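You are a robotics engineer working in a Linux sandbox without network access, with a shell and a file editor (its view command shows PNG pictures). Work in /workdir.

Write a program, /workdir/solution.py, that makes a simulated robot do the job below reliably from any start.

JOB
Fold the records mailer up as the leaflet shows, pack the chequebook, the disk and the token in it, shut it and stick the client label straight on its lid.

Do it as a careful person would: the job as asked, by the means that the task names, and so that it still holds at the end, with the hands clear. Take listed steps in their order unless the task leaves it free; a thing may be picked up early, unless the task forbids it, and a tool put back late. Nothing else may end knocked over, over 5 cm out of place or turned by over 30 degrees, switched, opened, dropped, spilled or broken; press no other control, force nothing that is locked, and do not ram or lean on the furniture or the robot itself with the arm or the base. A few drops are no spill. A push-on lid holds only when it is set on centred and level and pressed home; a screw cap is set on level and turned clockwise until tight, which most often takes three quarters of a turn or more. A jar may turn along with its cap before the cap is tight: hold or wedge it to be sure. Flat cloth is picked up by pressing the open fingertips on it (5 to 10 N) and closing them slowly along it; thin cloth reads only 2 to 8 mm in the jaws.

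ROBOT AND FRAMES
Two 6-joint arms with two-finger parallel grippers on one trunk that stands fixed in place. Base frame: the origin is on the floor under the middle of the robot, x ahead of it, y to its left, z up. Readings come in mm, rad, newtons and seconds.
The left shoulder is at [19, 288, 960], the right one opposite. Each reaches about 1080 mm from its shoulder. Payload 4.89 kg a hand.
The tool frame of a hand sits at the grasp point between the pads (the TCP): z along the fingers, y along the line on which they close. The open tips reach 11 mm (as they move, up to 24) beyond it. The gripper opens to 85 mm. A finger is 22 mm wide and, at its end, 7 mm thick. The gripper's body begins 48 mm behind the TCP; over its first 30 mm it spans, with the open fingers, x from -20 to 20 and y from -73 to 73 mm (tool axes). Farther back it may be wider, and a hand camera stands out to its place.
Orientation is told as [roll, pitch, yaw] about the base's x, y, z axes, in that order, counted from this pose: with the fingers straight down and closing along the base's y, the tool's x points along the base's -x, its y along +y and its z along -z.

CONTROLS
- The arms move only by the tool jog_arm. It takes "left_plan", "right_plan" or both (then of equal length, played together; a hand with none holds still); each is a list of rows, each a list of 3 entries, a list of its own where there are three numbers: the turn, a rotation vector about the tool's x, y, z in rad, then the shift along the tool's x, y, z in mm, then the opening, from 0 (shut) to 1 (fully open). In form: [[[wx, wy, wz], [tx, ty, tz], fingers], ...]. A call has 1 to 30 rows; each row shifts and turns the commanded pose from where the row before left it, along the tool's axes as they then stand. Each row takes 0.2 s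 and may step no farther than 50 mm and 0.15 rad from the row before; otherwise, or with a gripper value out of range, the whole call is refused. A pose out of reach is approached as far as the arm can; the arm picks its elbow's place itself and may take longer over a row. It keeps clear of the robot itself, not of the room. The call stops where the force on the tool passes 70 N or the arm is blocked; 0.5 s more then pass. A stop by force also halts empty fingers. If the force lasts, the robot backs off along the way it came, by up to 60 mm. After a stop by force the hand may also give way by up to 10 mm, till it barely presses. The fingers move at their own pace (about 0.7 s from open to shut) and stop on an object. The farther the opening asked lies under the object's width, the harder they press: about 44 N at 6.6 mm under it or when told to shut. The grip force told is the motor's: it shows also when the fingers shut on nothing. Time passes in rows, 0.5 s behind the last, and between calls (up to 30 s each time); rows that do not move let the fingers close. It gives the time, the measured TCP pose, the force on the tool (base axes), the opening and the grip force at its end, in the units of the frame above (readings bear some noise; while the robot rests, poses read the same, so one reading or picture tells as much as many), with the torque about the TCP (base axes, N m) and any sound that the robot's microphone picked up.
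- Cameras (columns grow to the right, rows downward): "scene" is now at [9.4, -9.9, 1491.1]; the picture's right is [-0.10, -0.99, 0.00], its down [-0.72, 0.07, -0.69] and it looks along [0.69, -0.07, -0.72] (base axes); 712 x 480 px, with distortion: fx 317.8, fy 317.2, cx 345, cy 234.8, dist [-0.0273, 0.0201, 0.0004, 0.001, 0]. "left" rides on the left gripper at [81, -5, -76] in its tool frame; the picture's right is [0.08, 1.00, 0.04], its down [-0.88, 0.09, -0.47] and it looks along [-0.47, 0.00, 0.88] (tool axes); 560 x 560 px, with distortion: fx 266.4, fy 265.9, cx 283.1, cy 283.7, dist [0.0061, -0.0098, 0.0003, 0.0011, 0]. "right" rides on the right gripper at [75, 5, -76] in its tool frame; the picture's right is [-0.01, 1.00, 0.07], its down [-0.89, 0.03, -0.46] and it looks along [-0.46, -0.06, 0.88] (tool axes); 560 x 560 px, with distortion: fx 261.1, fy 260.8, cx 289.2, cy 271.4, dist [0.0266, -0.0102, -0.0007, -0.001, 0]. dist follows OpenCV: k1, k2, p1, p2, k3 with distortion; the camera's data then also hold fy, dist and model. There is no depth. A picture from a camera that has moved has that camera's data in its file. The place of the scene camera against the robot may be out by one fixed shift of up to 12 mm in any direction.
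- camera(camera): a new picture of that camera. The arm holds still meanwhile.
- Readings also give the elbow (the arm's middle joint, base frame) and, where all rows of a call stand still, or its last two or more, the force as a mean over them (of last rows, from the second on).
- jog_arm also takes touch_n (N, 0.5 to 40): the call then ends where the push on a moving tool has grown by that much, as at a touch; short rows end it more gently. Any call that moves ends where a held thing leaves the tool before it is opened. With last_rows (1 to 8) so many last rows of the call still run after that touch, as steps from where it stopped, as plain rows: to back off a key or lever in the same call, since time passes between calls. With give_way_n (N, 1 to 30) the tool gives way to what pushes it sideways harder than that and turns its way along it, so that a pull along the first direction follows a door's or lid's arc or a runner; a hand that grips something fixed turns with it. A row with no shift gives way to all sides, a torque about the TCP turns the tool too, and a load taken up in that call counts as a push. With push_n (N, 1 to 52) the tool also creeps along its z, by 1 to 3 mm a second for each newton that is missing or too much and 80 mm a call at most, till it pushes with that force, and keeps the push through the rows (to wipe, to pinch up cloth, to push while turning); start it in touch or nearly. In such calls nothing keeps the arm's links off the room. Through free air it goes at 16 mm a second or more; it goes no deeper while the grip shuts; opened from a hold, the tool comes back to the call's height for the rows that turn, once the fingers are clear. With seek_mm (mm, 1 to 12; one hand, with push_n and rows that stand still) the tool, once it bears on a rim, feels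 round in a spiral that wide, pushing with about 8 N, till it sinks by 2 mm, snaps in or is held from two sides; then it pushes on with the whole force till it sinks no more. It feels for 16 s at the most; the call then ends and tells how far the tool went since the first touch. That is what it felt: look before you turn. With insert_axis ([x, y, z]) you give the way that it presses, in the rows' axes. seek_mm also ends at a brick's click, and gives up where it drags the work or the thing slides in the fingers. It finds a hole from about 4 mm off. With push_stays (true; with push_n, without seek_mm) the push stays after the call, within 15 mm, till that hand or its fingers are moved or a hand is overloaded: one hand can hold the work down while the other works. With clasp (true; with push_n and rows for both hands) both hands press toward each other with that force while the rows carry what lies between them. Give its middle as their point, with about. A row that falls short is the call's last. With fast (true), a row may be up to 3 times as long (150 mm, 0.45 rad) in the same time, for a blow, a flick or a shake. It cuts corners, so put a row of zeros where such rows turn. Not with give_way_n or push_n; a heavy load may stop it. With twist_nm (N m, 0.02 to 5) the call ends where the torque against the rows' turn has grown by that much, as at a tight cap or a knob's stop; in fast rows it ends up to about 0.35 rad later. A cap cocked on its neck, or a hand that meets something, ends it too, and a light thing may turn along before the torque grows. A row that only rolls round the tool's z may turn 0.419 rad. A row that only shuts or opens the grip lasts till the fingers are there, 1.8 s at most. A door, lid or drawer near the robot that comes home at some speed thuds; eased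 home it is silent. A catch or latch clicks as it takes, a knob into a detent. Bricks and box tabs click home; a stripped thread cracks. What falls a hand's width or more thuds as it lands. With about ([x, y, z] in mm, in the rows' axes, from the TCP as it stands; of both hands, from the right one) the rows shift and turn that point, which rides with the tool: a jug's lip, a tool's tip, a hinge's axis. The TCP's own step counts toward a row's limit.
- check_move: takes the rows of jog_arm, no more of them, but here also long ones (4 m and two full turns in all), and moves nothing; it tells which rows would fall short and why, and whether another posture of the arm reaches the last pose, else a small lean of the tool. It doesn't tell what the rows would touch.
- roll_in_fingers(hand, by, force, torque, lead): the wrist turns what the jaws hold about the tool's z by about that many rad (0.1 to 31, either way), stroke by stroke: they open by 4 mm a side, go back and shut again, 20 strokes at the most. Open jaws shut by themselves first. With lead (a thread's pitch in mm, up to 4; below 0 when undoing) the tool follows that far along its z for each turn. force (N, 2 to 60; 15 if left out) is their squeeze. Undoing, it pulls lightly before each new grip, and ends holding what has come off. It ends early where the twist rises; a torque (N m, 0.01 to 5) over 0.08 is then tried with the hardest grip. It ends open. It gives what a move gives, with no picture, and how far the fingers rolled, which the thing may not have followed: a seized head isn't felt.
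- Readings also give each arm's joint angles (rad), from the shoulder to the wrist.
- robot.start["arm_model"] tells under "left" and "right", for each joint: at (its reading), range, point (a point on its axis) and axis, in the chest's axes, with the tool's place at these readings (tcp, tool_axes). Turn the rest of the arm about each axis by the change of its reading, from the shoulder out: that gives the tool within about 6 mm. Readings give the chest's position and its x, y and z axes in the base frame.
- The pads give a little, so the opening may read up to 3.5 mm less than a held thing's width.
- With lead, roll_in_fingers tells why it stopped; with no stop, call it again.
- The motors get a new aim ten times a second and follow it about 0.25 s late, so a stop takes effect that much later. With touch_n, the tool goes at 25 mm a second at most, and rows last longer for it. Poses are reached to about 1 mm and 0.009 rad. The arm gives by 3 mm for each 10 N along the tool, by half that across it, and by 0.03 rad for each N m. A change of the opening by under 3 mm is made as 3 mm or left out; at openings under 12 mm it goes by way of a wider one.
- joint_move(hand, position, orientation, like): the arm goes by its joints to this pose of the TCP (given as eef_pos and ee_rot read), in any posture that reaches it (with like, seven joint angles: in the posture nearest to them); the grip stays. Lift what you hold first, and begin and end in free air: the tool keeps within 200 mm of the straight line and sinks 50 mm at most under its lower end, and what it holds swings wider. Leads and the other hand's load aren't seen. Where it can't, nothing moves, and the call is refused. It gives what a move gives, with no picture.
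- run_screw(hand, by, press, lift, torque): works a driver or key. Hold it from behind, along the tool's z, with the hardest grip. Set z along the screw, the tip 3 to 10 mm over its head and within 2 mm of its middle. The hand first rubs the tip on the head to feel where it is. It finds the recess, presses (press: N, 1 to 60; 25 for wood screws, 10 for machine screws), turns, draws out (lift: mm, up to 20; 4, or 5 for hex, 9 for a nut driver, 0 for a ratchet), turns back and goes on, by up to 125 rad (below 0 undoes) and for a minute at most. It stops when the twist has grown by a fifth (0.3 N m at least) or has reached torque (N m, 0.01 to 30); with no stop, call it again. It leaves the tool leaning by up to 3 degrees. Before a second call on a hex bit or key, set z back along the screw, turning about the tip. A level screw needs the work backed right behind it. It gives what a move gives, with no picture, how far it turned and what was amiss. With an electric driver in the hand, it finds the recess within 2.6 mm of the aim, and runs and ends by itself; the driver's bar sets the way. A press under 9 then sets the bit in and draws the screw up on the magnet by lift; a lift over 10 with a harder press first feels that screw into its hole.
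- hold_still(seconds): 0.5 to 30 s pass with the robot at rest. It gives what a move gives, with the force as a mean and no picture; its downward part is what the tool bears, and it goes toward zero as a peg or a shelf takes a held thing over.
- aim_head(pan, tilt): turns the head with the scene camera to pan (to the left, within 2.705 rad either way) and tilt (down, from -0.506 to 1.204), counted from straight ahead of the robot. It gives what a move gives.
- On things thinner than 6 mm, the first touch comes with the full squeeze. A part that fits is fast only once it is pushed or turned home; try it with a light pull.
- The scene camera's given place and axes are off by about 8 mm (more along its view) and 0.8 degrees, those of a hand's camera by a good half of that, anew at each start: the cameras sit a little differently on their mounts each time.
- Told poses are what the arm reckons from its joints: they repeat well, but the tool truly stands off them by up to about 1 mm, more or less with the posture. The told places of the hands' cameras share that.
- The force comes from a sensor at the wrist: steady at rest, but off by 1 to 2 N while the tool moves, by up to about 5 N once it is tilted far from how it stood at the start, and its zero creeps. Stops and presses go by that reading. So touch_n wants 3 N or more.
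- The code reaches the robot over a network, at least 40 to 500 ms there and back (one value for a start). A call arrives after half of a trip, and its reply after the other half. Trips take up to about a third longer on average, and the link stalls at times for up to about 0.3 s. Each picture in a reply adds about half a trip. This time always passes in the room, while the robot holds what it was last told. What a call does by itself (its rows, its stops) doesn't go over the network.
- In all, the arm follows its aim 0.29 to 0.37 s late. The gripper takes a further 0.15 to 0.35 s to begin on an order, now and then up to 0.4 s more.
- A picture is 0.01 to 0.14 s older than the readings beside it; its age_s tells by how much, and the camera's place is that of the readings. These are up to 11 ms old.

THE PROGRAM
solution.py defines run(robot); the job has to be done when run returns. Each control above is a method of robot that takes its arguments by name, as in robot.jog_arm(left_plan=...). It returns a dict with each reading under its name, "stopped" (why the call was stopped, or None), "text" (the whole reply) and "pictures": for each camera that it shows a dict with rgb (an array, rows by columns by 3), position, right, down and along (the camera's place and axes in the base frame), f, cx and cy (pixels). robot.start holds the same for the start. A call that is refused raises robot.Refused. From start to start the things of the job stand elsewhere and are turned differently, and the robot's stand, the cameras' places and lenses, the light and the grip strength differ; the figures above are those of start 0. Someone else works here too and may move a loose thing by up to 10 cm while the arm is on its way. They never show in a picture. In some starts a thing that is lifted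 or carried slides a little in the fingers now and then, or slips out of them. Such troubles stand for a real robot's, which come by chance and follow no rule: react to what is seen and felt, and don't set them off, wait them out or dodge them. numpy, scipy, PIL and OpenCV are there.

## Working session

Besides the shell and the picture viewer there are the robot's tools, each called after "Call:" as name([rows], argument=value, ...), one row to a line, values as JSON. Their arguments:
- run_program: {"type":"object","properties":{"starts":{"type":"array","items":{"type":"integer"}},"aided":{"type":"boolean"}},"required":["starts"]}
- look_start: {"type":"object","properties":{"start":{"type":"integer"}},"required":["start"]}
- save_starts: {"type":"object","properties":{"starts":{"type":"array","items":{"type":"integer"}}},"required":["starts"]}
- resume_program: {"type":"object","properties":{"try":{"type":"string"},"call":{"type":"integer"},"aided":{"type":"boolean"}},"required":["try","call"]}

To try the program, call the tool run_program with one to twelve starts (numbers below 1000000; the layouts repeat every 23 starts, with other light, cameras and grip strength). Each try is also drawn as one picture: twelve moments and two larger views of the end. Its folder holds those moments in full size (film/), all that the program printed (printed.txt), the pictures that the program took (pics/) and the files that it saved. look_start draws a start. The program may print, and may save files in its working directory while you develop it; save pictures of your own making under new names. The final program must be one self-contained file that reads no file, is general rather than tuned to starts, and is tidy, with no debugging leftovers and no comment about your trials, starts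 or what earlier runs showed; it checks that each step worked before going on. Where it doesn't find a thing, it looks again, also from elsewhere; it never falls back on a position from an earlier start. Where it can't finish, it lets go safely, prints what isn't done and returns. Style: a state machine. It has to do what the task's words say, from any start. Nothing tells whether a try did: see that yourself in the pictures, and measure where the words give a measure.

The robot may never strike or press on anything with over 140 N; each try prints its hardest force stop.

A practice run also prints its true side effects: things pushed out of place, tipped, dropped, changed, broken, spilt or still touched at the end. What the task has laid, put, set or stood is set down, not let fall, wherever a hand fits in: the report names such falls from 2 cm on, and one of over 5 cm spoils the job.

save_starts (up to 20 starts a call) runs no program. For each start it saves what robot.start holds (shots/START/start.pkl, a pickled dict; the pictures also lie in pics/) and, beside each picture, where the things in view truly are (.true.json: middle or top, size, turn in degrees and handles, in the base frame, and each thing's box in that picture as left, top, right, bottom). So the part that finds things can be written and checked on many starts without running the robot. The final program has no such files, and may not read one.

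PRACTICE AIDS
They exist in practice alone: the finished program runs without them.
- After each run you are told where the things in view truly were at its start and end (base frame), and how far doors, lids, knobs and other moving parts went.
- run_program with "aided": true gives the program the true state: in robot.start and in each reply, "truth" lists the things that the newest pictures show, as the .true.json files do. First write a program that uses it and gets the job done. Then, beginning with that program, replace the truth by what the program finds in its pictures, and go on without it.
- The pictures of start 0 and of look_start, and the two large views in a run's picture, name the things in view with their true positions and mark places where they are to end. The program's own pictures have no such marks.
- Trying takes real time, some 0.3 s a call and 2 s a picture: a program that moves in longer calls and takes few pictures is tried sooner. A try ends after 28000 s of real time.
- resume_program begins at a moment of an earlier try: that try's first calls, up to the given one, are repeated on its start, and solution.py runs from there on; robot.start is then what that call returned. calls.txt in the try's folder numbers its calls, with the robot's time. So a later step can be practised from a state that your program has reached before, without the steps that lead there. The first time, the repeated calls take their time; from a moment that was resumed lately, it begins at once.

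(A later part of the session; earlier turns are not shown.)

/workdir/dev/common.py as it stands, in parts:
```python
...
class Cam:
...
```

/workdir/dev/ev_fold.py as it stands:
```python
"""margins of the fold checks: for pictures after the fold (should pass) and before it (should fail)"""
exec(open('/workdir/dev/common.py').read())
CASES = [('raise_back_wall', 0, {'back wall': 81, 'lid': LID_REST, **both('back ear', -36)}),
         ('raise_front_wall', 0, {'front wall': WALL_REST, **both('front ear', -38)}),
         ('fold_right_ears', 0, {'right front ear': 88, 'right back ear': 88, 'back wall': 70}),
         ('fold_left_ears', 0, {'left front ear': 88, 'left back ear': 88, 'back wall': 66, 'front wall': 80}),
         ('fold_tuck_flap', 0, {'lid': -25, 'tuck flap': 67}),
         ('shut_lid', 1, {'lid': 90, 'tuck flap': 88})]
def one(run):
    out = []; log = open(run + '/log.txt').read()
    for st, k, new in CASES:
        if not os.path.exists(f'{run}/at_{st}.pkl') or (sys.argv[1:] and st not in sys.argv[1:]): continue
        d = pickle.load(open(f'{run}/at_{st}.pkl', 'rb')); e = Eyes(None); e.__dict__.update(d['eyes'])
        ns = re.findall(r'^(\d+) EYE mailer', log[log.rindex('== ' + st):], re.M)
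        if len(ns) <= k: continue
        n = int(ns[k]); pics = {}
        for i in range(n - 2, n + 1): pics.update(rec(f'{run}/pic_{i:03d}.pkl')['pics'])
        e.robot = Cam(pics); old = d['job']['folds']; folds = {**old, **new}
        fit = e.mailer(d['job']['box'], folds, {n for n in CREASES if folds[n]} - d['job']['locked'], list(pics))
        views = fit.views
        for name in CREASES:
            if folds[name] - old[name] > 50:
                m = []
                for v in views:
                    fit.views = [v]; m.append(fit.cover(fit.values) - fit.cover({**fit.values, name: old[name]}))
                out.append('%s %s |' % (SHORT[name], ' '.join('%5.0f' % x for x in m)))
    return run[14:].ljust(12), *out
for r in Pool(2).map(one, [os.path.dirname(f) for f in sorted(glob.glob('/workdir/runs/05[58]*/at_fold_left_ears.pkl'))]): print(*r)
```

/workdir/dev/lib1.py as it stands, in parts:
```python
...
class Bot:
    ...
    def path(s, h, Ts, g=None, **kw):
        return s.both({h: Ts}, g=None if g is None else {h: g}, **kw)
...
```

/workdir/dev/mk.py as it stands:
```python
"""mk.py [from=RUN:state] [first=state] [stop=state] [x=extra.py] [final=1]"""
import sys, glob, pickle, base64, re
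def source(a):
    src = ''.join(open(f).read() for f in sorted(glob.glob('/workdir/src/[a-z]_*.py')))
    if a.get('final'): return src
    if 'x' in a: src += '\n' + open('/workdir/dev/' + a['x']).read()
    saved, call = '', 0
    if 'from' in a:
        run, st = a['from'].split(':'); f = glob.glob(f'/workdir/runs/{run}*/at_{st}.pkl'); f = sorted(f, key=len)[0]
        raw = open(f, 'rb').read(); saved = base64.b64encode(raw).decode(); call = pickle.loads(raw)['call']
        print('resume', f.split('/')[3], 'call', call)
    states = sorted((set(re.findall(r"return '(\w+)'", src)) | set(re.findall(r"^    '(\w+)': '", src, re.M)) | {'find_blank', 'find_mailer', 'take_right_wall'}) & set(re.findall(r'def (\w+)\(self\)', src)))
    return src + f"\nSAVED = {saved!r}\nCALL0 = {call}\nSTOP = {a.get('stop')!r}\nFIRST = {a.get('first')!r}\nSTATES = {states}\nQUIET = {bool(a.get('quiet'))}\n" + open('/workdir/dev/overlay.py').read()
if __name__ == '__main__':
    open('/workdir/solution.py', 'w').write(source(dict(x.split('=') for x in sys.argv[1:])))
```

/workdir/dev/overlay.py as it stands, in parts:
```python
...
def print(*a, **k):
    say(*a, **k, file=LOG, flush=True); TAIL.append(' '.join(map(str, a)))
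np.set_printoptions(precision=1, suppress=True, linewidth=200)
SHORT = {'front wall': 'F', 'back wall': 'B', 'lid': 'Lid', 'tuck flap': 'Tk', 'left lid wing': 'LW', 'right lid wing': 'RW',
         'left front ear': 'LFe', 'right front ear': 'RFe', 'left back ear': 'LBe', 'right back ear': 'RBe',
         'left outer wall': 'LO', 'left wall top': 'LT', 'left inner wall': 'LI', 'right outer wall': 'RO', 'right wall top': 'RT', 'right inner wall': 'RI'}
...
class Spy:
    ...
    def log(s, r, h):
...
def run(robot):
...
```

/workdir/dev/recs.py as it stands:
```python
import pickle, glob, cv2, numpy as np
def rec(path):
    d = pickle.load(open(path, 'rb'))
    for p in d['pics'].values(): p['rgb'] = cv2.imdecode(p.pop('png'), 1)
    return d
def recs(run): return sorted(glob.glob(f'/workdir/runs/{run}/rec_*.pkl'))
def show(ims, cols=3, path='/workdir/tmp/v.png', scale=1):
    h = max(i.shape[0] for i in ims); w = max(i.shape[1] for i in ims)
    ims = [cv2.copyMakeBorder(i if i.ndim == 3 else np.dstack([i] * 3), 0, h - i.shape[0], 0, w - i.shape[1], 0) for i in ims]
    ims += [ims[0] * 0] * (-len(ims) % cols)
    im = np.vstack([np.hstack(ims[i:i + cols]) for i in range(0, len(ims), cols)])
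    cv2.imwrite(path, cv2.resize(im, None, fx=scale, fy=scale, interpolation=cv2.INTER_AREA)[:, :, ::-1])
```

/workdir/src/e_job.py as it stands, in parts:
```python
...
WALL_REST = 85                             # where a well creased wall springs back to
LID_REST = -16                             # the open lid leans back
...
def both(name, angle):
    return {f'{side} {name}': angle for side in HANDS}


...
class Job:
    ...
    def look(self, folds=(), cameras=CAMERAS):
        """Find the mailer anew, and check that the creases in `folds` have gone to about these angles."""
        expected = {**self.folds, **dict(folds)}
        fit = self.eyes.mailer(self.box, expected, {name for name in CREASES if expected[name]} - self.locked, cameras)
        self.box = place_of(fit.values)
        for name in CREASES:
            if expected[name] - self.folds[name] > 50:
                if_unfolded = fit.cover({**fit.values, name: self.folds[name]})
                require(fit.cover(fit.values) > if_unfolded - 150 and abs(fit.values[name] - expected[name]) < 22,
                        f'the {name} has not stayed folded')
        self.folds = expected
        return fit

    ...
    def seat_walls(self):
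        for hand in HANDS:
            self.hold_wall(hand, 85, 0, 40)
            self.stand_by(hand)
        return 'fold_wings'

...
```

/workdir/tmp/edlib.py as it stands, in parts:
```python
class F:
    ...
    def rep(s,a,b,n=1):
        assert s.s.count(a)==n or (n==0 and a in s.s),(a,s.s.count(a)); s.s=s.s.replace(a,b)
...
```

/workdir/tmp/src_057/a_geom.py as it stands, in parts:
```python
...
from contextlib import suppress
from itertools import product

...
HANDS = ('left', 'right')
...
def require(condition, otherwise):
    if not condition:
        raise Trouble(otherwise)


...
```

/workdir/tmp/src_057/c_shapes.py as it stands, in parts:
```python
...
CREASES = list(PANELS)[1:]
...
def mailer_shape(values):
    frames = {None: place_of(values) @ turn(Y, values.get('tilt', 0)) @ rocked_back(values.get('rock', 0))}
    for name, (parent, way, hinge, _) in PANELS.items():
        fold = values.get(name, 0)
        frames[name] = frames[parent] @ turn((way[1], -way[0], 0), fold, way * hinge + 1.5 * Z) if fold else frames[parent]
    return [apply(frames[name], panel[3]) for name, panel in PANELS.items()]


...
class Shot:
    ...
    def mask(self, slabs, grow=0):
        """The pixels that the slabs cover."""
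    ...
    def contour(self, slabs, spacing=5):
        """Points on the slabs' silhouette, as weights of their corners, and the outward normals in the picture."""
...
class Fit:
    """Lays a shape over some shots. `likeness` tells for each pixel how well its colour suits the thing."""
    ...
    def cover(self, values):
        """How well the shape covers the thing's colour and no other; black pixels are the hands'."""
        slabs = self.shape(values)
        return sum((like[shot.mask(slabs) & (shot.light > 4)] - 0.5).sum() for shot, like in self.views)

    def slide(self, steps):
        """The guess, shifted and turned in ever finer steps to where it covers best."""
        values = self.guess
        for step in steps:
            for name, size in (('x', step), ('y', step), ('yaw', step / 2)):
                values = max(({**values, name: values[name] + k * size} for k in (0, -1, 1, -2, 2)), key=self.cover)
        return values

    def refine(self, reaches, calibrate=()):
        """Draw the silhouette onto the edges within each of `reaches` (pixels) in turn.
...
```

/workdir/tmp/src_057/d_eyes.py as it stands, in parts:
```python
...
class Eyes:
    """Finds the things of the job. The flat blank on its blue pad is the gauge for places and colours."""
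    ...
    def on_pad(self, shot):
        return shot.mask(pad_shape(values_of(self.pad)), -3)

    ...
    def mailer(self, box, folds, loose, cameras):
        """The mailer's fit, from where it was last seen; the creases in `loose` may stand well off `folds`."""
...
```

```bash
cd /workdir && cat > dev/ev_fold2.py <<'EOF'
"""mean likeness where only the unfolded panel would be: pictures after the fold (pos) and before it (neg)"""
exec(open('/workdir/dev/common.py').read())
RE = {'right front ear': 88, 'right back ear': 88, 'back wall': 70}; LE = {'left front ear': 88, 'left back ear': 88, 'back wall': 66, 'front wall': 80}
CASES = [('raise_back_wall', 0, {'back wall': 81, 'lid': LID_REST, **both('back ear', -36)}, {}),
         ('raise_front_wall', 0, {'front wall': WALL_REST, **both('front ear', -38)}, {}),
         ('fold_right_ears', 0, RE, {}), ('fold_left_ears', 0, LE, {}),
         ('fold_wings', 1, {HANDS[0] + ' wing': 85}, {}), ('fold_wings', 2, {HANDS[1] + ' wing': 85}, {HANDS[0] + ' wing': 85}),
         ('fold_tuck_flap', 0, {'lid': -25, 'tuck flap': 67}, {}),
         ('shut_lid', 1, {'lid': 90, 'tuck flap': 88}, {})]
def one(run):
    res = []; log = open(run + '/log.txt').read(); looks = [int(x) for x in re.findall(r'^(\d+) EYE mailer', log, re.M)]
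    for neg in (0, 1):
        out = []
        for st, k, new, pre in CASES:
            if not os.path.exists(f'{run}/at_{st}.pkl') or (sys.argv[1:] and st not in sys.argv[1:]): continue
            d = pickle.load(open(f'{run}/at_{st}.pkl', 'rb')); e = Eyes(None); e.__dict__.update(d['eyes'])
            ns = re.findall(r'^(\d+) EYE mailer', log[log.rindex('== ' + st):], re.M)
            if len(ns) <= k: continue
            n = looks[looks.index(int(ns[k])) - neg]; pics = {}
            for i in range(n - 2, n + 1): pics.update(rec(f'{run}/pic_{i:03d}.pkl')['pics'])
            e.robot = Cam(pics); old = {**d['job']['folds'], **pre}; folds = {**old, **new}
            try: fit = e.mailer(d['job']['box'], folds, {n for n in CREASES if folds[n]} - d['job']['locked'], list(pics))
            except Trouble: out.append(st + ' nofit |'); continue
            for name in CREASES:
                if folds[name] - old[name] > 50:
                    a, b = mailer_shape(fit.values), mailer_shape({**fit.values, name: old[name]})
                    px = np.concatenate([like[s.mask(b) & ~s.mask(a) & (s.light > 4)] for s, like in fit.views])
                    out.append('%s %5d %.2f%s|' % (SHORT[name.replace('wing', 'lid wing')], len(px), px.mean(), ' *'[int(abs(fit.values[name] - folds[name]) > 22)]))
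        res.append(' '.join([run[14:].ljust(12), 'NEG' if neg else 'pos', *out]))
    return res
R = Pool(2).map(one, [os.path.dirname(f) for f in sorted(glob.glob('/workdir/runs/05[58]*/at_fold_left_ears.pkl'))])
for i in (0, 1):
    for r in R: print(r[i])
EOF
time python3 dev/ev_fold2.py
```

```text
055_start12  pos B  3314 0.00 | F 11257 0.01 | RFe  1936 0.00 | RBe  1966 0.00 | LFe  1529 0.09 | LBe  1571 0.00 | LW  2821 0.00 | RW  3628 0.00 | Tk  4589 0.02 | Lid 18429 0.00 |
055_start16  pos B  3757 0.01 | F 15796 0.01 | RFe  2526 0.00 | RBe  2360 0.00 | LFe   509 0.05 | LBe  1970 0.00 | LW  3306 0.00 | RW  4219 0.00 | Tk  5429 0.02 | Lid 20348 0.03 |
055_start27  pos B  4079 0.01 | F 15231 0.06 | RFe  1717 0.00 | RBe  2257 0.00 | LFe  1098 0.30 | LBe  2417 0.00 | LW  4105 0.00 | RW  4571 0.00 | Tk  7553 0.02 | Lid 23711 0.02 |
055_start39  pos B  2952 0.00 | F 10905 0.01 | RFe  1900 0.00 | RBe  1744 0.00 | LFe  1152 0.04 | LBe  1932 0.00 | LW  3363 0.00 | RW  3253 0.00 | Tk  5621 0.03 | Lid 18102 0.02 |
055_start44  pos B  3327 0.00 | F 15817 0.06 | RFe  1595 0.00 | RBe  2057 0.00 | LFe  1620 0.16 | LBe  1994 0.00 | LW  3098 0.00 | RW  4094 0.00 | Tk  6433 0.02 | Lid 20568 0.05 |
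055_start55  pos B  2664 0.00 | F 14174 0.20 | RFe  1948 0.00 | RBe  1703 0.00 | LFe   863 0.64 | LBe  2408 0.00 | LW  4219 0.00 | RW  3080 0.01 | Tk  5576 0.04 | Lid 20741 0.02 |
055_start7   pos B  3338 0.00 | F 15588 0.05 | RFe  1547 0.00 | RBe  1638 0.00 | LFe  1394 0.03 | LBe  2212 0.00 | LW  3350 0.00 | RW  3301 0.00 | Tk  7271 0.03 | Lid 19759 0.04 |
055_start8   pos B  3993 0.00 | F 16803 0.01 | RFe  2626 0.00 | RBe  2309 0.00 | LFe   904 0.04 | LBe  2139 0.00 | LW  3520 0.00 | RW  4259 0.00 | Tk  5987 0.02 | Lid 21637 0.03 |
058_start86  pos B  2877 0.00 | F 13897 0.15 | RFe  1685 0.00 | RBe  1668 0.00 | LFe  1632 0.47 | LBe  2467 0.00 |
055_start12  NEG B  2252 0.84 | F  7100 0.78 | RFe  1397 0.82 | RBe  1733 0.90 | LFe  1033 0.60 | LBe  1520 0.87 | LW  2745 0.89 | RW  3601 0.90 | Tk   350 0.20*| Lid 13597 0.79 |
055_start16  NEG B  2209 0.81 | F  8811 0.81 | RFe  2093 0.75 | RBe  2258 0.93 | LFe  1504 0.58 | LBe  1862 0.90 | LW  3303 0.90 | RW  4189 0.91 | Tk   309 0.19*| Lid 16502 0.80 |
055_start27  NEG B  3078 0.54 | F  7461 0.74 | RFe  1985 0.68 | RBe  2235 0.92 | LFe  1293 0.72 | LBe  2237 0.87 | LW  4159 0.87 | RW  4572 0.90 | Tk   439 0.14*| Lid 20522 0.81 |
055_start39  NEG B  2297 0.80 | F  5832 0.79 | RFe  1695 0.67 | RBe  1572 0.89 | LFe  1262 0.54 | LBe  1850 0.87 | LW  3347 0.89 | RW  3229 0.89 | Tk   349 0.19*| Lid 14605 0.79 |
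055_start44  NEG B  3417 0.70 | F  8107 0.69 | RFe  1796 0.73 | RBe  2005 0.90 | LFe  1354 0.75 | LBe  1874 0.87 | LW  3125 0.88 | RW  4102 0.88 | Tk   332 0.13*| Lid 18238 0.79 |
055_start55  NEG B  2240 0.57 | F  6292 0.67 | RFe  1827 0.62 | RBe  1659 0.88 | LFe  1806 0.69 | LBe  2296 0.77 | LW  4257 0.83 | RW  3087 0.86 | Tk  8090 0.65 | Lid 17605 0.78 |
055_start7   NEG B  2732 0.76 | F  9669 0.79 | RFe  1742 0.70 | RBe  1628 0.87 | LFe  1445 0.72 | LBe  2033 0.88 | LW  3430 0.91 | RW  3342 0.90 | Tk   258 0.13*| Lid 16975 0.81 |
055_start8   NEG B  3140 0.79 | F 10056 0.77 | RFe  2407 0.69 | RBe  2257 0.90 | LFe  1349 0.59 | LBe  2047 0.87 | LW  3484 0.90 | RW  4272 0.89 | Tk   297 0.16*| Lid 17370 0.83 |
058_start86  NEG B  3086 0.55 | F  5600 0.61 | RFe  1941 0.69 | RBe  1642 0.89 | LFe  1417 0.69 | LBe  2298 0.84 |
real	0m22.637s
user	0m39.456s
sys	0m1.085s
```

```bash
cd /workdir && python3 - <<'EOF'
s = open('dev/ev_fold2.py').read()
a = s.index("                    a, b = mailer_shape"); b = s.index("        res.append")
s = s[:a] + '''                    a, b = mailer_shape(fit.values), mailer_shape({**fit.values, name: old[name]})
                    def count(values, spread):
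                        f = Fit.__new__(Fit); f.shape, f.guess, f.spread, f.values, f.views = mailer_shape, values, spread, dict(values), fit.views
                        f.refine((7, 5, 3)); n = sum(len(s.contour(mailer_shape(f.values))[0]) for s, _ in f.views)
                        return f.match, n
                    (m0, n0), (m1, n1) = count(fit.values, {name: 10}), count({**fit.values, name: old[name]}, {name: 10})
                    px = np.concatenate([like[s.mask(b) & ~s.mask(a) & (s.light > 4) & e.on_pad(s)] for s, like in fit.views])
                    out.append('%s %5.0f %4.0f p%4d %.1f%s|' % (SHORT[name.replace('wing', 'lid wing')], 1000 * (m1 - m0), (m1 - .5) * n1 - (m0 - .5) * n0, len(px), px.sum() / (len(px) + .1), ' *'[int(abs(fit.values[name] - folds[name]) > 22)]))
''' + s[b:]
open('dev/ev_fold3.py', 'w').write(s)
EOF
time python3 dev/ev_fold3.py fold_right_ears fold_left_ears;  python3 dev/ev_fold3.py raise_back_wall raise_front_wall fold_wings fold_tuck_flap shut_lid
```

```text
055_start12  pos RFe   -60  -73 p1925 0.0 | RBe   -65  -70 p1966 0.0 | LFe   -83  -72 p 123 0.0 | LBe   -83  -72 p1571 0.0 |
055_start16  pos RFe   -58  -70 p2497 0.0 | RBe   -66  -64 p2360 0.0 | LFe   -43  -38 p   0 0.0 | LBe   -75  -70 p1970 0.0 |
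055_start27  pos RFe   -42  -46 p1670 0.0 | RBe   -66  -65 p2257 0.0 | LFe   -87  -74 p 312 0.0 | LBe   -80  -69 p2417 0.0 |
055_start39  pos RFe   -58  -74 p1869 0.0 | RBe   -63  -61 p1744 0.0 | LFe   -91  -80 p 258 0.0 | LBe   -79  -71 p1932 0.0 |
055_start44  pos RFe   -46  -53 p1548 0.0 | RBe   -62  -61 p2057 0.0 | LFe   -75  -62 p 565 0.0 | LBe   -70  -62 p1994 0.0 |
055_start55  pos RFe   -56  -66 p1900 0.0 | RBe   -62  -62 p1703 0.0 | LFe   -61  -59 p   1 0.0 | LBe   -71  -68 p2408 0.0 |
055_start7   pos RFe   -54  -64 p1378 0.0 | RBe   -60  -60 p1638 0.0 | LFe   -44  -41 p 732 0.0 | LBe   -81  -78 p2212 0.0 |
055_start8   pos RFe   -57  -68 p2588 0.0 | RBe   -65  -64 p2309 0.0 | LFe   -92  -80 p  55 0.0 | LBe   -73  -63 p2139 0.0 |
058_start86  pos RFe   -53  -60 p1655 0.0 | RBe   -67  -68 p1668 0.0 | LFe   -77  -67 p 257 0.0 | LBe   -78  -69 p2467 0.0 |
055_start12  NEG RFe    34   47 p1374 0.8 | RBe    47   67 p1733 0.9 | LFe    35   42 p 338 0.9 | LBe    35   53 p1520 0.9 |
055_start16  NEG RFe    49   59 p2069 0.7 | RBe    41   60 p2258 0.9 | LFe    30   34 p 498 0.8 | LBe    59   78 p1862 0.9 |
055_start27  NEG RFe    50   58 p1931 0.7 | RBe    41   60 p2235 0.9 | LFe    19   28 p 525 0.9 | LBe    57   74 p2237 0.9 |
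055_start39  NEG RFe    49   57 p1665 0.7 | RBe    40   61 p1572 0.9 | LFe    20   24 p 439 0.9 | LBe    57   76 p1850 0.9 |
055_start44  NEG RFe    51   60 p1745 0.7 | RBe    41   60 p2005 0.9 | LFe    14   21 p 425 0.9 | LBe    59   76 p1874 0.9 |
055_start55  NEG RFe    40   49 p1769 0.6 | RBe    45   62 p1659 0.9 | LFe    14   15 p 657 0.8 | LBe    51   64 p2296 0.8 |
055_start7   NEG RFe    49   60 p1576 0.7 | RBe    40   60 p1628 0.9 | LFe    15   24 p 604 0.8 | LBe    56   73 p2033 0.9 |
055_start8   NEG RFe    48   55 p2362 0.7 | RBe    43   62 p2257 0.9 | LFe    31   36 p 440 0.9 | LBe    57   76 p2047 0.9 |
058_start86  NEG RFe    52   60 p1904 0.7 | RBe    41   58 p1642 0.9 | LFe    14   19 p 449 0.8 | LBe    47   62 p2298 0.8 |
055_start12  pos B  -381 -357 p3314 0.0 | F  -255 -312 p8470 0.0 | LW   -81  -92 p2513 0.0 | RW   -83  -95 p3305 0.0 | Tk  -114 -129 p 212 0.0 | Lid  -345 -362 p11977 0.0 |
055_start16  pos B  -383 -387 p3753 0.0 | F  -252 -303 p12170 0.0 | LW   -68  -86 p3024 0.0 | RW   -75  -86 p3686 0.0 | Tk  -100 -116 p 252 0.0 | Lid  -312 -336 p13356 0.0 |
055_start27  pos B  -363 -314 p4076 0.0 | F  -234 -285 p11909 0.0 | LW   -61  -75 p3919 0.0 | RW   -60  -68 p4122 0.0 | Tk  -111 -128 p 783 0.0 | Lid  -342 -367 p16160 0.0 |
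055_start39  pos B  -354 -370 p2948 0.0 | F  -257 -313 p7999 0.0 | LW   -83 -105 p3168 0.0 | RW   -76  -90 p3023 0.0 | Tk  -103 -123 p 352 0.0 | Lid  -320 -354 p12817 0.0 |
055_start44  pos B  -356 -369 p3319 0.0 | F  -237 -287 p12419 0.0 | LW   -64  -79 p3061 0.0 | RW   -80  -90 p3502 0.0 | Tk  -110 -126 p1036 0.0 | Lid  -328 -349 p12995 0.0 |
055_start55  pos B  -366 -346 p2664 0.0 | F  -227 -275 p10316 0.0 | LW   -84 -104 p3892 0.0 | RW   -70  -82 p2666 0.0 | Tk   -99 -116 p 549 0.0 | Lid  -303 -335 p14967 0.0 |
055_start7   pos B  -404 -374 p3338 0.0 | F  -235 -289 p11615 0.0 | LW   -54  -69 p3300 0.0 | RW   -83  -96 p3205 0.0 | Tk  -104 -130 p1636 0.0 | Lid  -322 -339 p13427 0.0 |
055_start8   pos B  -372 -374 p3990 0.0 | F  -253 -303 p13460 0.0 | LW   -68  -83 p3390 0.0 | RW   -73  -84 p3967 0.0 | Tk  -110 -126 p 592 0.0 | Lid  -322 -344 p14662 0.0 |
058_start86  pos B  -337 -338 p2874 0.0 | F  -222 -271 p10249 0.0 |
055_start12  NEG B    58   43 p2252 0.8 | F    39   44 p6486 0.8 | LW    80   89 p2457 0.9 | RW    74   83 p3285 0.9 | Tk     1    1 p  11 0.3*| Lid    31   73 p9975 0.9 |
055_start16  NEG B    32   26 p2206 0.8 | F    46   52 p8025 0.8 | LW    81   90 p3021 0.9 | RW    74   84 p3668 0.9 | Tk    -3   -4 p   7 0.3*| Lid     4   32 p11673 0.9 |
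055_start27  NEG B    43   35 p3078 0.5 | F    12   15 p6825 0.8 | LW    98  103 p3960 0.9 | RW    78   90 p4116 0.9 | Tk    -2   -2 p  43 0.1*| Lid   -16   15 p15218 0.9 |
055_start39  NEG B    67   54 p2294 0.8 | F    -2    6 p5318 0.8 | LW    78   90 p3157 0.9 | RW    71   82 p3004 0.9 | Tk    -3   -3 p  16 0.0*| Lid     2   38 p11273 0.9 |
055_start44  NEG B    80   63 p3415 0.7 | F   -25  -17 p7227 0.7 | LW    78   82 p3091 0.9 | RW    76   87 p3496 0.9 | Tk     1    1 p  53 0.1*| Lid     6   35 p12267 0.9 |
055_start55  NEG B   -34  -31 p2240 0.6 | F    23   24 p5683 0.7 | LW    77   88 p3931 0.8 | RW    72   84 p2670 0.9 | Tk   100  117 p 913 0.7 | Lid     6   38 p13148 0.9 |
055_start7   NEG B   104   86 p2732 0.8 | F    34   35 p8858 0.8 | LW    77   83 p3386 0.9 | RW    76   89 p3243 0.9 | Tk     0    0 p  76 0.0*| Lid     3   39 p12605 0.9 |
055_start8   NEG B    48   37 p3140 0.8 | F     2   10 p9313 0.8 | LW    71   80 p3368 0.9 | RW    75   86 p3953 0.9 | Tk    -5   -6 p  13 0.2*| Lid    -9   19 p13113 0.9 |
058_start86  NEG B    13    8 p3086 0.6 | F    18   22 p4875 0.7 |
real	0m9.208s
user	0m15.344s
sys	0m0.422s
```

```bash
cd /workdir && cat runs/057_start83/printed.txt runs/057_start75/printed.txt runs/057_start71/printed.txt; ls runs/057_start83/pics | grep png | tail -32 | tr '\n' ' '; echo; tail -130 runs/057_start83/calls.txt | cut -c1-150 | head -70
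```

```text
shut_lid: the lid has not stayed down
clear_space: the right hand lost what it held
pack: the fingers have not got down beside the disk
pack: the fingers have not got down beside the disk
pack: the right hand lost what it held
338_right.png 340_right.png 342_right.png 345_right.png 348_right.png 350_right.png 358_right.png 363_right.png 366_scene.png 367_left.png 368_right.png 387_scene.png 388_left.png 389_right.png 392_scene.png 393_left.png 394_right.png 395_scene.png 396_left.png 397_right.png 410_scene.png 411_left.png 412_right.png 414_scene.png 416_right.png 418_right.png 425_left.png 436_right.png 454_right.png 457_scene.png 458_left.png 459_right.png 
286 604.0 s camera
287 605.7 s jog_arm
288 609.1 s jog_arm
289 610.3 s jog_arm
290 612.1 s jog_arm
291 615.1 s jog_arm
292 617.9 s jog_arm
293 618.2 s camera
294 619.5 s jog_arm
295 624.9 s jog_arm
296 626.6 s jog_arm
297 628.5 s jog_arm
298 628.8 s camera
299 631.4 s jog_arm
300 631.7 s camera
301 634.0 s jog_arm
302 634.2 s camera
303 637.1 s jog_arm
304 638.2 s jog_arm
305 638.4 s camera
306 641.1 s jog_arm
307 642.2 s jog_arm
308 642.5 s camera
309 645.5 s jog_arm
310 645.8 s camera
311 647.5 s jog_arm
312 650.7 s jog_arm
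313 651.8 s jog_arm
314 653.7 s jog_arm
315 657.0 s jog_arm
316 660.0 s jog_arm
317 660.2 s camera
318 661.5 s jog_arm
319 666.0 s jog_arm
320 667.7 s jog_arm
321 669.4 s jog_arm
322 669.7 s camera
323 673.1 s jog_arm
324 676.3 s jog_arm
325 676.5 s camera
326 677.0 s camera
327 677.4 s camera
328 680.8 s jog_arm
329 681.9 s jog_arm
330 685.4 s jog_arm
331 687.9 s jog_arm
332 689.6 s jog_arm
333 696.5 s jog_arm
334 701.0 s jog_arm
335 703.1 s jog_arm
336 705.7 s jog_arm
337 707.5 s jog_arm
338 709.3 s jog_arm
339 711.2 s jog_arm
340 712.3 s jog_arm
341 715.2 s jog_arm
342 716.4 s jog_arm
343 717.7 s jog_arm
344 721.1 s jog_arm
345 721.4 s camera
346 721.8 s camera
347 722.2 s camera
348 724.3 s jog_arm
349 725.8 s jog_arm
350 726.1 s camera
351 726.5 s camera
352 726.9 s camera
353 727.6 s camera
354 728.0 s camera
355 728.4 s camera
```

```bash
cd /workdir && cat > dev/mont.py <<'EOF'
"""mont.py RUN cols name..."""
import sys, glob
from PIL import Image
run, cols = sys.argv[1], int(sys.argv[2])
ims = [Image.open(glob.glob(f'/workdir/runs/{run}/pics/{int(n):03d}_*.png')[0]) for n in sys.argv[3:]]
ims = [i.crop((156, 60, 536, 440)).resize((560, 560)) if i.width > 600 else i for i in ims]
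o = Image.new('RGB', (560 * cols, 560 * -(-len(ims) // cols)))
for k, i in enumerate(ims): o.paste(i, (560 * (k % cols), 560 * (k // cols)))
o.save('/workdir/tmp/v.png')
EOF
python3 dev/mont.py 057_start83 3 366 367 368 387 388 389 410 411 412
```

```text
(no output)
```

View /workdir/tmp/v.png

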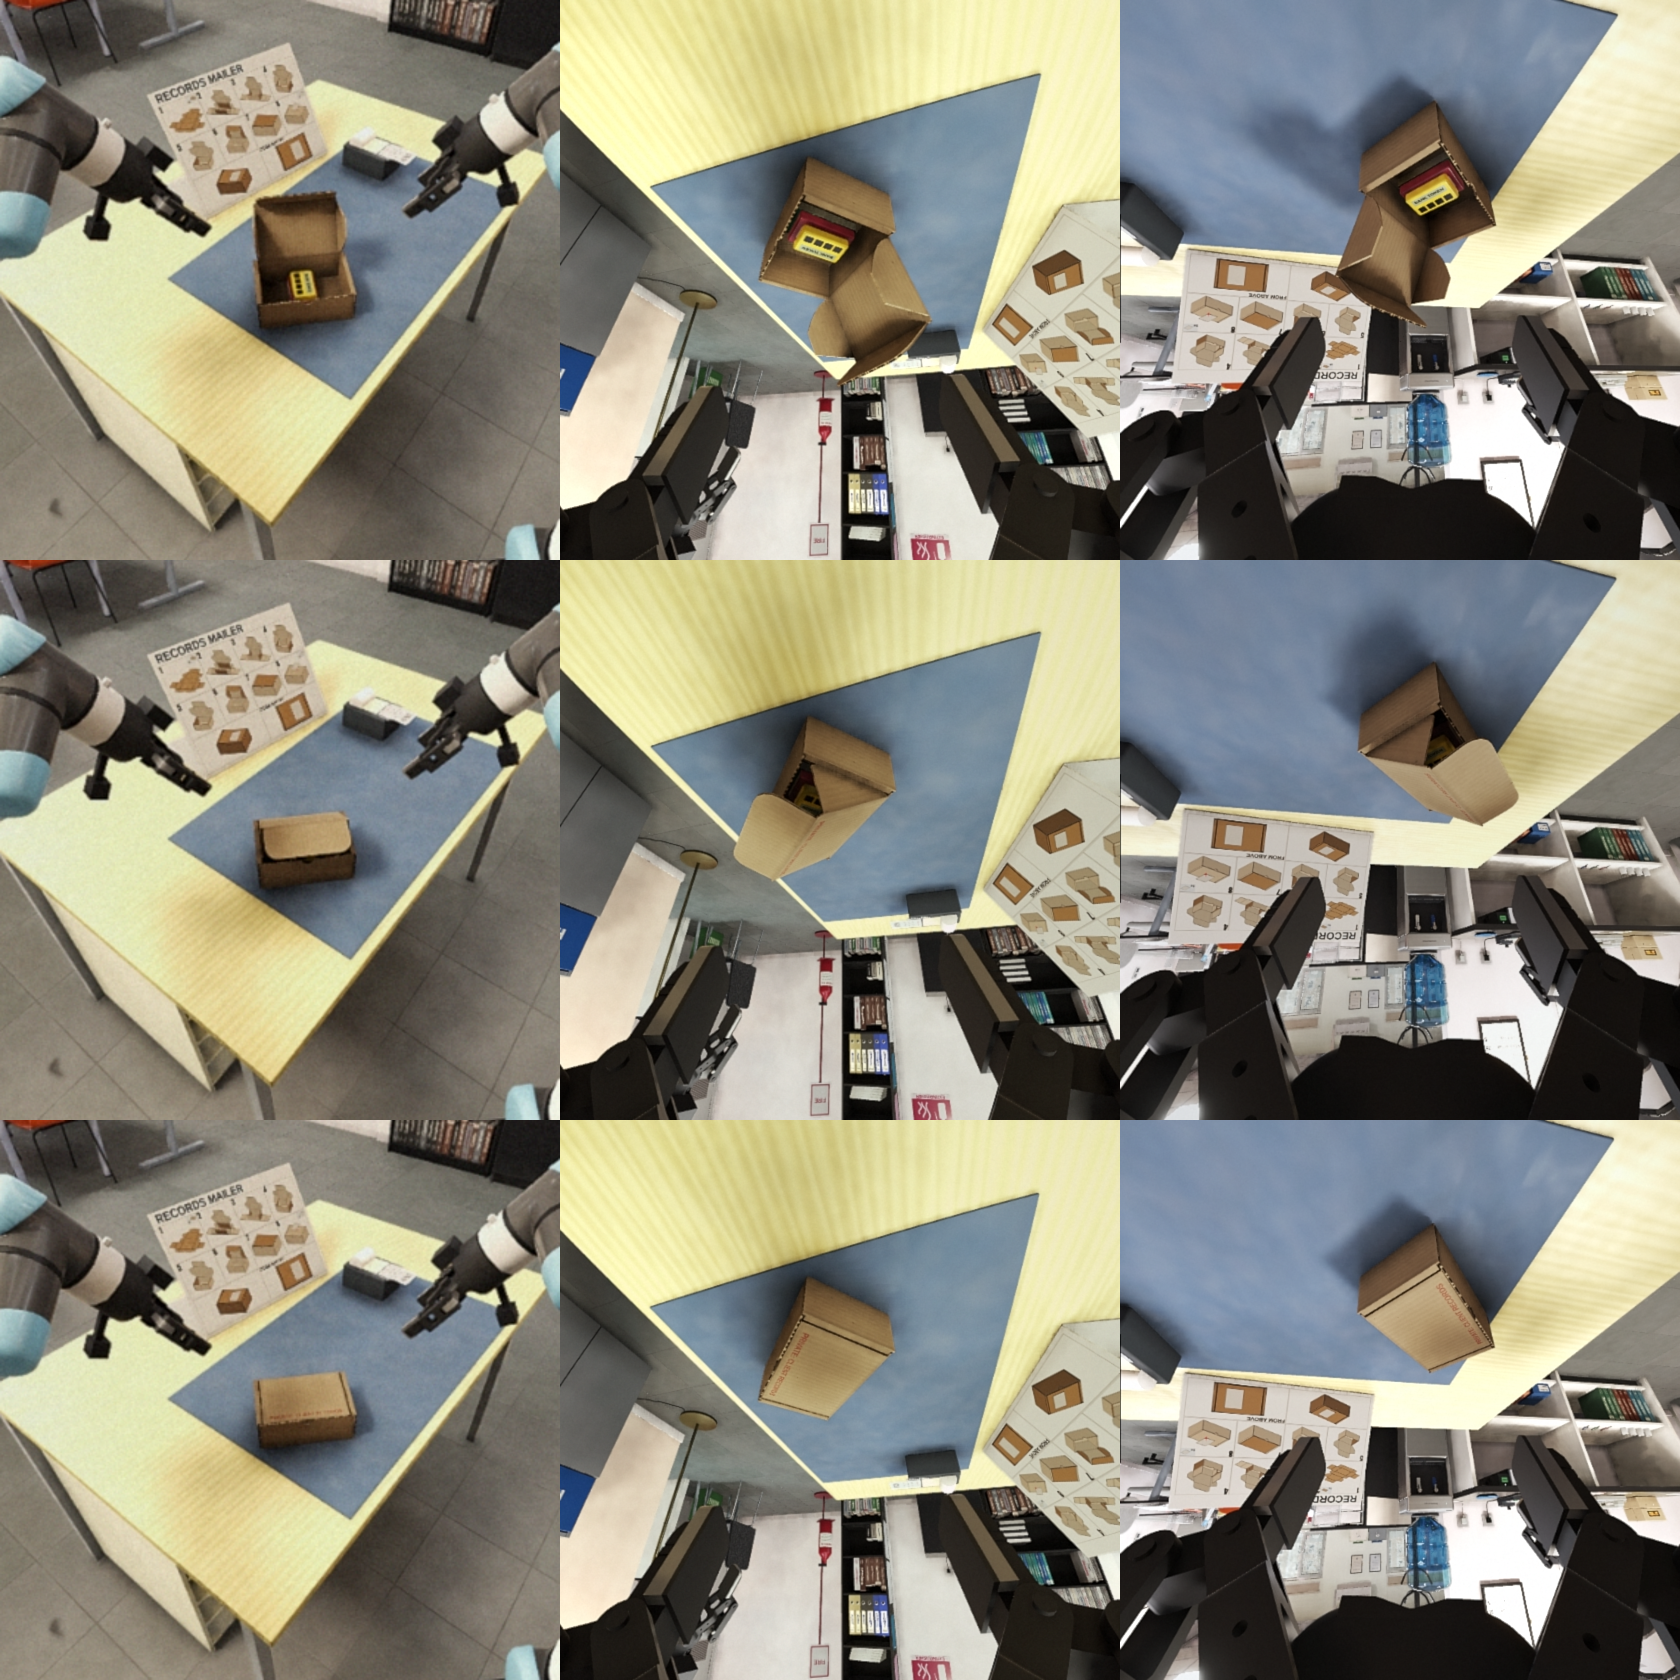

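```bash
cd /workdir && head -30 src/a_geom.py && cat tmp/edlib.py && cat > tmp/ed.py <<'EOF'
from edlib import *
f = F('c_shapes')
f.rep('''    def slide(self, steps):''', '''    def match_if(self, name, value):
        """How well the edges would match if this one value were another."""
        rival = copy(self)
        rival.guess = {**self.values, name: value}
        rival.values = dict(rival.guess)
        rival.refine((7, 5, 4, 3))
        return rival.match

    def slide(self, steps):''')
f = F('e_job')
f.rep('''                if_unfolded = fit.cover({**fit.values, name: self.folds[name]})
                require(fit.cover(fit.values) > if_unfolded - 150 and abs(fit.values[name] - expected[name]) < 22,
''', '''                require(fit.match > fit.match_if(name, self.folds[name]) and abs(fit.values[name] - expected[name]) < 22,
''')
f = F('a_geom')
f.rep('from itertools', 'from copy import copy\nfrom itertools')
EOF
```

```text
"""Fold the records mailer, pack it, shut it and label it."""
import re
from collections import Counter
from contextlib import suppress
from itertools import product

import cv2
import numpy as np
from scipy.ndimage import gaussian_filter
from scipy.spatial.transform import Rotation

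HANDS = ('left', 'right')
CAMERAS = ('scene', *HANDS)
SIDE = {'left': -1, 'right': 1}
OTHER = {'left': 'right', 'right': 'left'}
X, Y, Z = np.eye(3)
inv = np.linalg.inv


class Trouble(Exception):
    """A step has not worked."""


def require(condition, otherwise):
    if not condition:
        raise Trouble(otherwise)


# ---------------------------------------------------------------- geometry (mm, degrees)

class F:
    def __init__(s,p): s.p='/workdir/'+p; s.s=open(s.p).read()
    def __enter__(s): return s
    def __exit__(s,e,*a):
        if e is None: open(s.p,'w').write(s.s)
    def rep(s,a,b,n=1):
        assert s.s.count(a)==n or (n==0 and a in s.s),(a,s.s.count(a)); s.s=s.s.replace(a,b)
    def cut(s,a,b,new):
        assert s.s.count(a)==1,(a,s.s.count(a))
        i=s.s.index(a); j=s.s.index(b,i+1) if b else len(s.s); s.s=s.s[:i]+new+s.s[j:]
```

```bash
cd /workdir && cat > tmp/ed.py <<'EOF'
from edlib import *
with F('src/c_shapes.py') as f:
    f.rep('''    def slide(self, steps):''', '''    def match_if(self, name, value):
        """How well the edges would match if this one value were another."""
        rival = copy(self)
        rival.guess = {**self.values, name: value}
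        rival.values = dict(rival.guess)
        rival.refine((7, 5, 4, 3))
        return rival.match

    def slide(self, steps):''')
with F('src/e_job.py') as f:
    f.rep('''                if_unfolded = fit.cover({**fit.values, name: self.folds[name]})
                require(fit.cover(fit.values) > if_unfolded - 150 and abs(fit.values[name] - expected[name]) < 22,
''', '''                require(fit.match > fit.match_if(name, self.folds[name]) and abs(fit.values[name] - expected[name]) < 22,
''')
with F('src/a_geom.py') as f:
    f.rep('from itertools', 'from copy import copy\nfrom itertools')
EOF
PYTHONPATH=tmp python3 tmp/ed.py && python3 - <<'EOF'
s = open('dev/ev_fold2.py').read()
a = s.index("                    a, b = mailer_shape"); b = s.index("        res.append")
s = s[:a] + '''                    out.append('%s %5.0f%s|' % (SHORT[name.replace('wing', 'lid wing')], 1000 * (fit.match - fit.match_if(name, old[name])), ' *'[int(abs(fit.values[name] - folds[name]) > 22)]))
''' + s[b:]
s = s.replace("05[58]*", "' + os.environ.get('R', '05[4568]') + '*")
open('dev/ev_fold3.py', 'w').write(s)
EOF
time python3 dev/ev_fold3.py
```

```text
054_start1   pos B   392 | F   240 | RFe    40 | RBe    61 | LFe    79 | LBe    72 | LW    82 | RW    67 | Tk   103 | Lid   329 |
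054_start19  pos B   385 | F   259 | RFe    55 | RBe    72 | LFe    82 | LBe    80 | LW    90 | RW    82 | Tk   100 | Lid   341 |
054_start22  pos B   375 | F   238 | RFe    60 | RBe    63 | LFe    97 | LBe    75 | LW    57 | RW    86 | Tk    87 | Lid   296 |
054_start23  pos B   409 | F   258 | RFe    45 | RBe    64 | LFe   104 | LBe    84 | LW    53 | RW    67 | Tk    98 | Lid   332 |
054_start35  pos B   389 | F   261 | RFe    47 | RBe    70 | LFe    89 | LBe    85 | LW    77 | RW    85 | Tk   114 | Lid   341 |
054_start57  pos B   380 | F   256 | RFe    49 | RBe    61 | LFe    77 | LBe    76 | LW    79 | RW    77 | Tk   107 | Lid   325 |
055_start12  pos B   368 | F   256 | RFe    49 | RBe    71 | LFe    84 | LBe    81 | LW    89 | RW    90 | Tk   103 | Lid   345 |
055_start16  pos B   368 | F   254 | RFe    48 | RBe    68 | LFe    40 | LBe    79 | LW    79 | RW    83 | Tk   102 | Lid   308 |
055_start27  pos B   359 | F   231 | RFe    45 | RBe    69 | LFe    83 | LBe    73 | LW    59 | RW    56 | Tk   120 | Lid   339 |
055_start39  pos B   350 | F   259 | RFe    58 | RBe    64 | LFe    84 | LBe    77 | LW    78 | RW    76 | Tk   104 | Lid   312 |
055_start44  pos B   349 | F   233 | RFe    47 | RBe    64 | LFe    83 | LBe    83 | LW    71 | RW    78 | Tk   107 | Lid   326 |
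055_start55  pos B   356 | F   224 | RFe    59 | RBe    69 | LFe    45 | LBe    55 | LW    76 | RW    67 | Tk   101 | Lid   299 |
055_start7   pos B   386 | F   234 | RFe    58 | RBe    59 | LFe    57 | LBe    83 | LW    54 | RW    88 | Tk   103 | Lid   308 |
055_start8   pos B   373 | F   255 | RFe    47 | RBe    65 | LFe    92 | LBe    72 | LW    66 | RW    80 | Tk   116 | Lid   319 |
056_start10  pos B   417 | F   257 | RFe    47 | RBe    62 |
056_start11  pos B   347 | F   259 | RFe    53 | RBe    64 | LFe    84 | LBe    96 | LW    84 | RW    81 | Tk   108 | Lid   306 |
056_start13  pos B   402 | F   250 | RFe    50 | RBe    66 | LFe    52 | LBe    82 | LW    59 | RW    78 | Tk   107 | Lid   326 |
056_start14  pos B   366 | F   254 | RFe    52 | RBe    74 |
056_start7   pos B   388 | F   238 | RFe    53 | RBe    54 | LFe    42 | LBe    82 | LW    52 | RW    87 | Tk   101 | Lid   323 |
056_start9   pos B   338 | F   253 | RFe    47 | RBe    71 | LW    84 | RW    67 | Tk   101 | Lid   324 |
058_start86  pos B   334 | F   222 | RFe    46 | RBe    65 | LFe    74 | LBe    72 |
054_start1   NEG B  -357 | F   -47 | RFe   -49 | RBe   -46 | LFe   -17 | LBe   -62 | LW   -83 | RW   -72 | Tk   -25*| Lid  -176 |
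054_start19  NEG B  -419 | F   -83 | RFe   -53 | RBe   -44 | LFe   -46 | LBe   -54 | LW   -71 | RW   -72 | Tk   -12*| Lid  -162 |
054_start22  NEG B  -321 | F   -56 | RFe   -56 | RBe   -46 | LFe   -16 | LBe   -56 | LW   -67 | RW   -77 | Tk  -151 | Lid  -112 |
054_start23  NEG B  -435 | F   -49 | RFe   -38 | RBe   -38 | LFe   -35 | LBe   -53 | LW   -83 | RW   -74 | Tk     6*| Lid  -178 |
054_start35  NEG B  -401 | F   -86 | RFe   -49 | RBe   -47 | LFe   -40 | LBe   -53 | LW   -68 | RW   -68 | Tk   -13*| Lid  -170 |
054_start57  NEG B  -437 | F   -45 | RFe   -34 | RBe   -38 | LFe   -38 | LBe   -44 | LW   -87 | RW   -77 | Tk   -13*| Lid  -166 |
055_start12  NEG B  -319 | F   -85 | RFe   -34 | RBe   -45 | LFe   -39 | LBe   -36 | LW   -79 | RW   -68 | Tk   -17*| Lid  -184 |
055_start16  NEG B   -72 | F   -46 | RFe   -49 | RBe   -40 | LFe   -30 | LBe   -54 | LW   -87 | RW   -80 | Tk   -18*| Lid  -150 |
055_start27  NEG B  -184 | F   -13 | RFe   -52 | RBe   -43 | LFe   -22 | LBe   -59 | LW   -96 | RW   -78 | Tk    -5*| Lid  -126 |
055_start39  NEG B  -248 | F   -29 | RFe   -49 | RBe   -42 | LFe   -28 | LBe   -61 | LW   -81 | RW   -72 | Tk   -15*| Lid  -138 |
055_start44  NEG B  -245 | F   -10 | RFe   -51 | RBe   -38 | LFe   -16 | LBe   -61 | LW   -76 | RW   -72 | Tk   -14*| Lid  -124 |
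055_start55  NEG B    25 | F   -23 | RFe   -38 | RBe   -44 | LFe   -15 | LBe   -47 | LW   -82 | RW   -73 | Tk  -110 | Lid  -158 |
055_start7   NEG B  -227 | F   -48 | RFe   -45 | RBe   -35 | LFe   -13 | LBe   -55 | LW   -77 | RW   -70 | Tk    18*| Lid  -128 |
055_start8   NEG B  -269 | F   -10 | RFe   -52 | RBe   -44 | LFe   -30 | LBe   -55 | LW   -82 | RW   -78 | Tk     0*| Lid  -141 |
056_start10  NEG B  -235 | F   -58 | RFe   -52 | RBe   -44 |
056_start11  NEG B  -307 | F     1 | RFe   -59 | RBe   -36 | LFe   -35 | LBe   -59 | LW   -82 | RW   -63 | Tk   -11*| Lid   324 |
056_start13  NEG B  -283 | F   -46 | RFe   -48 | RBe   -37 | LFe   -41 | LBe   -48 | LW   -76 | RW   -68 | Tk    11*| Lid  -131 |
056_start14  NEG B  -327 | F   -23 | RFe   -46 | RBe   -44 |
056_start7   NEG B  -216 | F   -65 | RFe   -50 | RBe   -43 | LFe   -14 | LBe   -56 | LW   -75 | RW   -75 | Tk    19*| Lid  -109 |
056_start9   NEG B  -271 | F   -61 | RFe   -47 | RBe   -43 | LW   -76 | RW   -80 | Tk    -1*| Lid   174 |
058_start86  NEG B  -207 | F   -26 | RFe   -53 | RBe   -45 | LFe   -15 | LBe   -45 |
real	1m13.727s
user	2m1.784s
sys	0m2.848s
```

```bash
cd /workdir && cat > tmp/ed.py <<'EOF'
from edlib import *
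with F('src/e_job.py') as f:
    f.rep('''                require(fit.match > fit.match_if(name, self.folds[name]) and abs(fit.values[name] - expected[name]) < 22,
''', '''                if_unfolded = fit.match_if(name, self.folds[name])
                require(fit.match > if_unfolded + 0.01 and abs(fit.values[name] - expected[name]) < 22,
''')
EOF
PYTHONPATH=tmp python3 tmp/ed.py && python3 dev/mk.py && cat src/b_arms.py
```

```text
# ---------------------------------------------------------------- the arms

ARM_STIFFNESS = 2.5        # N for each mm that a hand is held off its aim
WRIST = (0, 0, -242)       # in the tool's frame
WRIST_REACH = 860          # from the arm's base, at desk height


class Arms:
    """Moves the hands through poses given in the base frame."""

    def __init__(self, robot):
        self.robot = robot
        self.reply = robot.start
        self.gap = {h: min(85.0, robot.start[h + '_finger_gap']) for h in HANDS}
        self.aim = {h: self.pose(h) for h in HANDS}
        self.pressing, self.carrying = set(), set()
        self.last_moved = HANDS[0]
        self.clicks = 0
        model, chest = robot.start['arm_model'], robot.start['chest position']
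        self.base = {h: np.add(model[h]['point'][0], chest)[:2] for h in HANDS}

    def pose(self, hand):
        R = Rotation.from_euler('xyz', self.reply[hand + '_ee_rot']).as_matrix()
        return pose(R @ np.diag([-1.0, 1.0, -1.0]), self.reply[hand + '_eef_pos'])

    def tips(self, hand):
        return apply(self.pose(hand), (0, 0, tip_reach(self.opening(hand))))

    def force(self, hand):
        return np.array(self.reply[hand + '_contact_force'])

    def moment(self, hand):
        return np.array(self.reply[hand + '_moment'])

    def opening(self, hand):
        return self.reply[hand + '_finger_gap']

    def stroke(self, hand, way, step=20, rad=0.14, rest=0, **options):
        """Go on from the last aim through `way`: poses, and openings for the rows after them."""
        self.pressing.discard(hand)
        self.last_moved = hand
        rows, last = [], self.aim[hand]
        for goal in way:
            if np.ndim(goal) == 0:
                self.gap[hand] = float(goal)
                continue
            n = max(1, int(np.ceil(max(np.divide(apart(last, goal), (step, rad))))))
            rows += [(blend(last, goal, (i + 1) / n), self.gap[hand]) for i in range(n)]
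            last = goal
        rows += [(last, self.gap[hand])] * rest
        while rows:
            plan = []
            for goal, gap in rows[:30]:
                move = inv(self.aim[hand]) @ goal
                plan.append([twist(self.aim[hand], goal).round(6).tolist(), move[:3, 3].round(4).tolist(), gap / 85])
                self.aim[hand] = goal
            self.reply = self.robot.jog_arm(**{hand + '_plan': plan}, **options)
            stop = self.reply['stopped']
            self.clicks += ''.join(re.findall('heard:.*', self.reply['text'])).count('click')
            self.aim[OTHER[hand]] = self.pose(OTHER[hand])
            if stop or 'push_n' in options:
                self.aim[hand] = self.pose(hand)
            if not stop:
                rows = rows[30:]
            elif 'left the tool' in stop and hand not in self.carrying:
                left_over = [w for goal, gap in rows[int(re.search(r'row (\d+)', stop)[1]) - 1:] for w in (gap, goal)]
                return self.stroke(hand, left_over, 49, 0.149, **options)
            elif 'left the tool' in stop:
                self.carrying.discard(hand)
                raise Trouble(f'the {hand} hand lost what it held')
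            elif 'touch_n' in options:
                return True
            else:
                raise Trouble(stop)
        return False

    def travel(self, hand, way, step=45):
        """Move through free air."""
        if hand in self.pressing:
            self.nudge(hand, 22 * Z)
        self.aim[hand] = self.pose(hand)
        before, goal = [self.aim[hand], *(w for w in way if np.ndim(w))][-2:]
        length = apart(before, goal)[0]
        easing = [blend(goal, before, d / length) for d in (40, 18, 6) if d < length]
        self.stroke(hand, way[:-1] + easing + [goal], step)
        if apart(self.aim[hand], self.pose(hand))[0] > 2:
            goal, self.aim[hand] = self.aim[hand], self.pose(hand)
            self.stroke(hand, [goal], step)
        if apart(self.aim[hand], self.pose(hand))[0] > 8:
            raise Trouble(f'the {hand} hand fell short of its place')

    def nudge(self, hand, by, **options):
        return self.stroke(hand, [shift(*by) @ self.aim[hand]], **options)

    def grip(self, hand, gap):
        self.stroke(hand, [gap], rest=2)
        return self.opening(hand)

    def release(self, hand, by):
        self.carrying.discard(hand)
        self.grip(hand, min(85, self.opening(hand) + by))

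    def feel_down(self, hand, depth, force=3.5, step=3):
        """Lower the hand till it touches; tells whether it did."""
        return self.nudge(hand, -depth * Z, step=step, touch_n=force)

    def press(self, hand, force):
        """Press straight down from just over a surface, till this hand is moved again."""
        options = dict(push_n=force, insert_axis=(-self.aim[hand][2, :3]).tolist(), push_stays=True)
        unloaded = self.force(hand)
        self.stroke(hand, [], rest=8, **options)
        drag = (self.force(hand) - unloaded) * (1, 1, 0)
        if np.linalg.norm(drag) > 3:
            self.nudge(hand, drag / ARM_STIFFNESS, step=2, rest=3, **options)
        self.pressing.add(hand)
```

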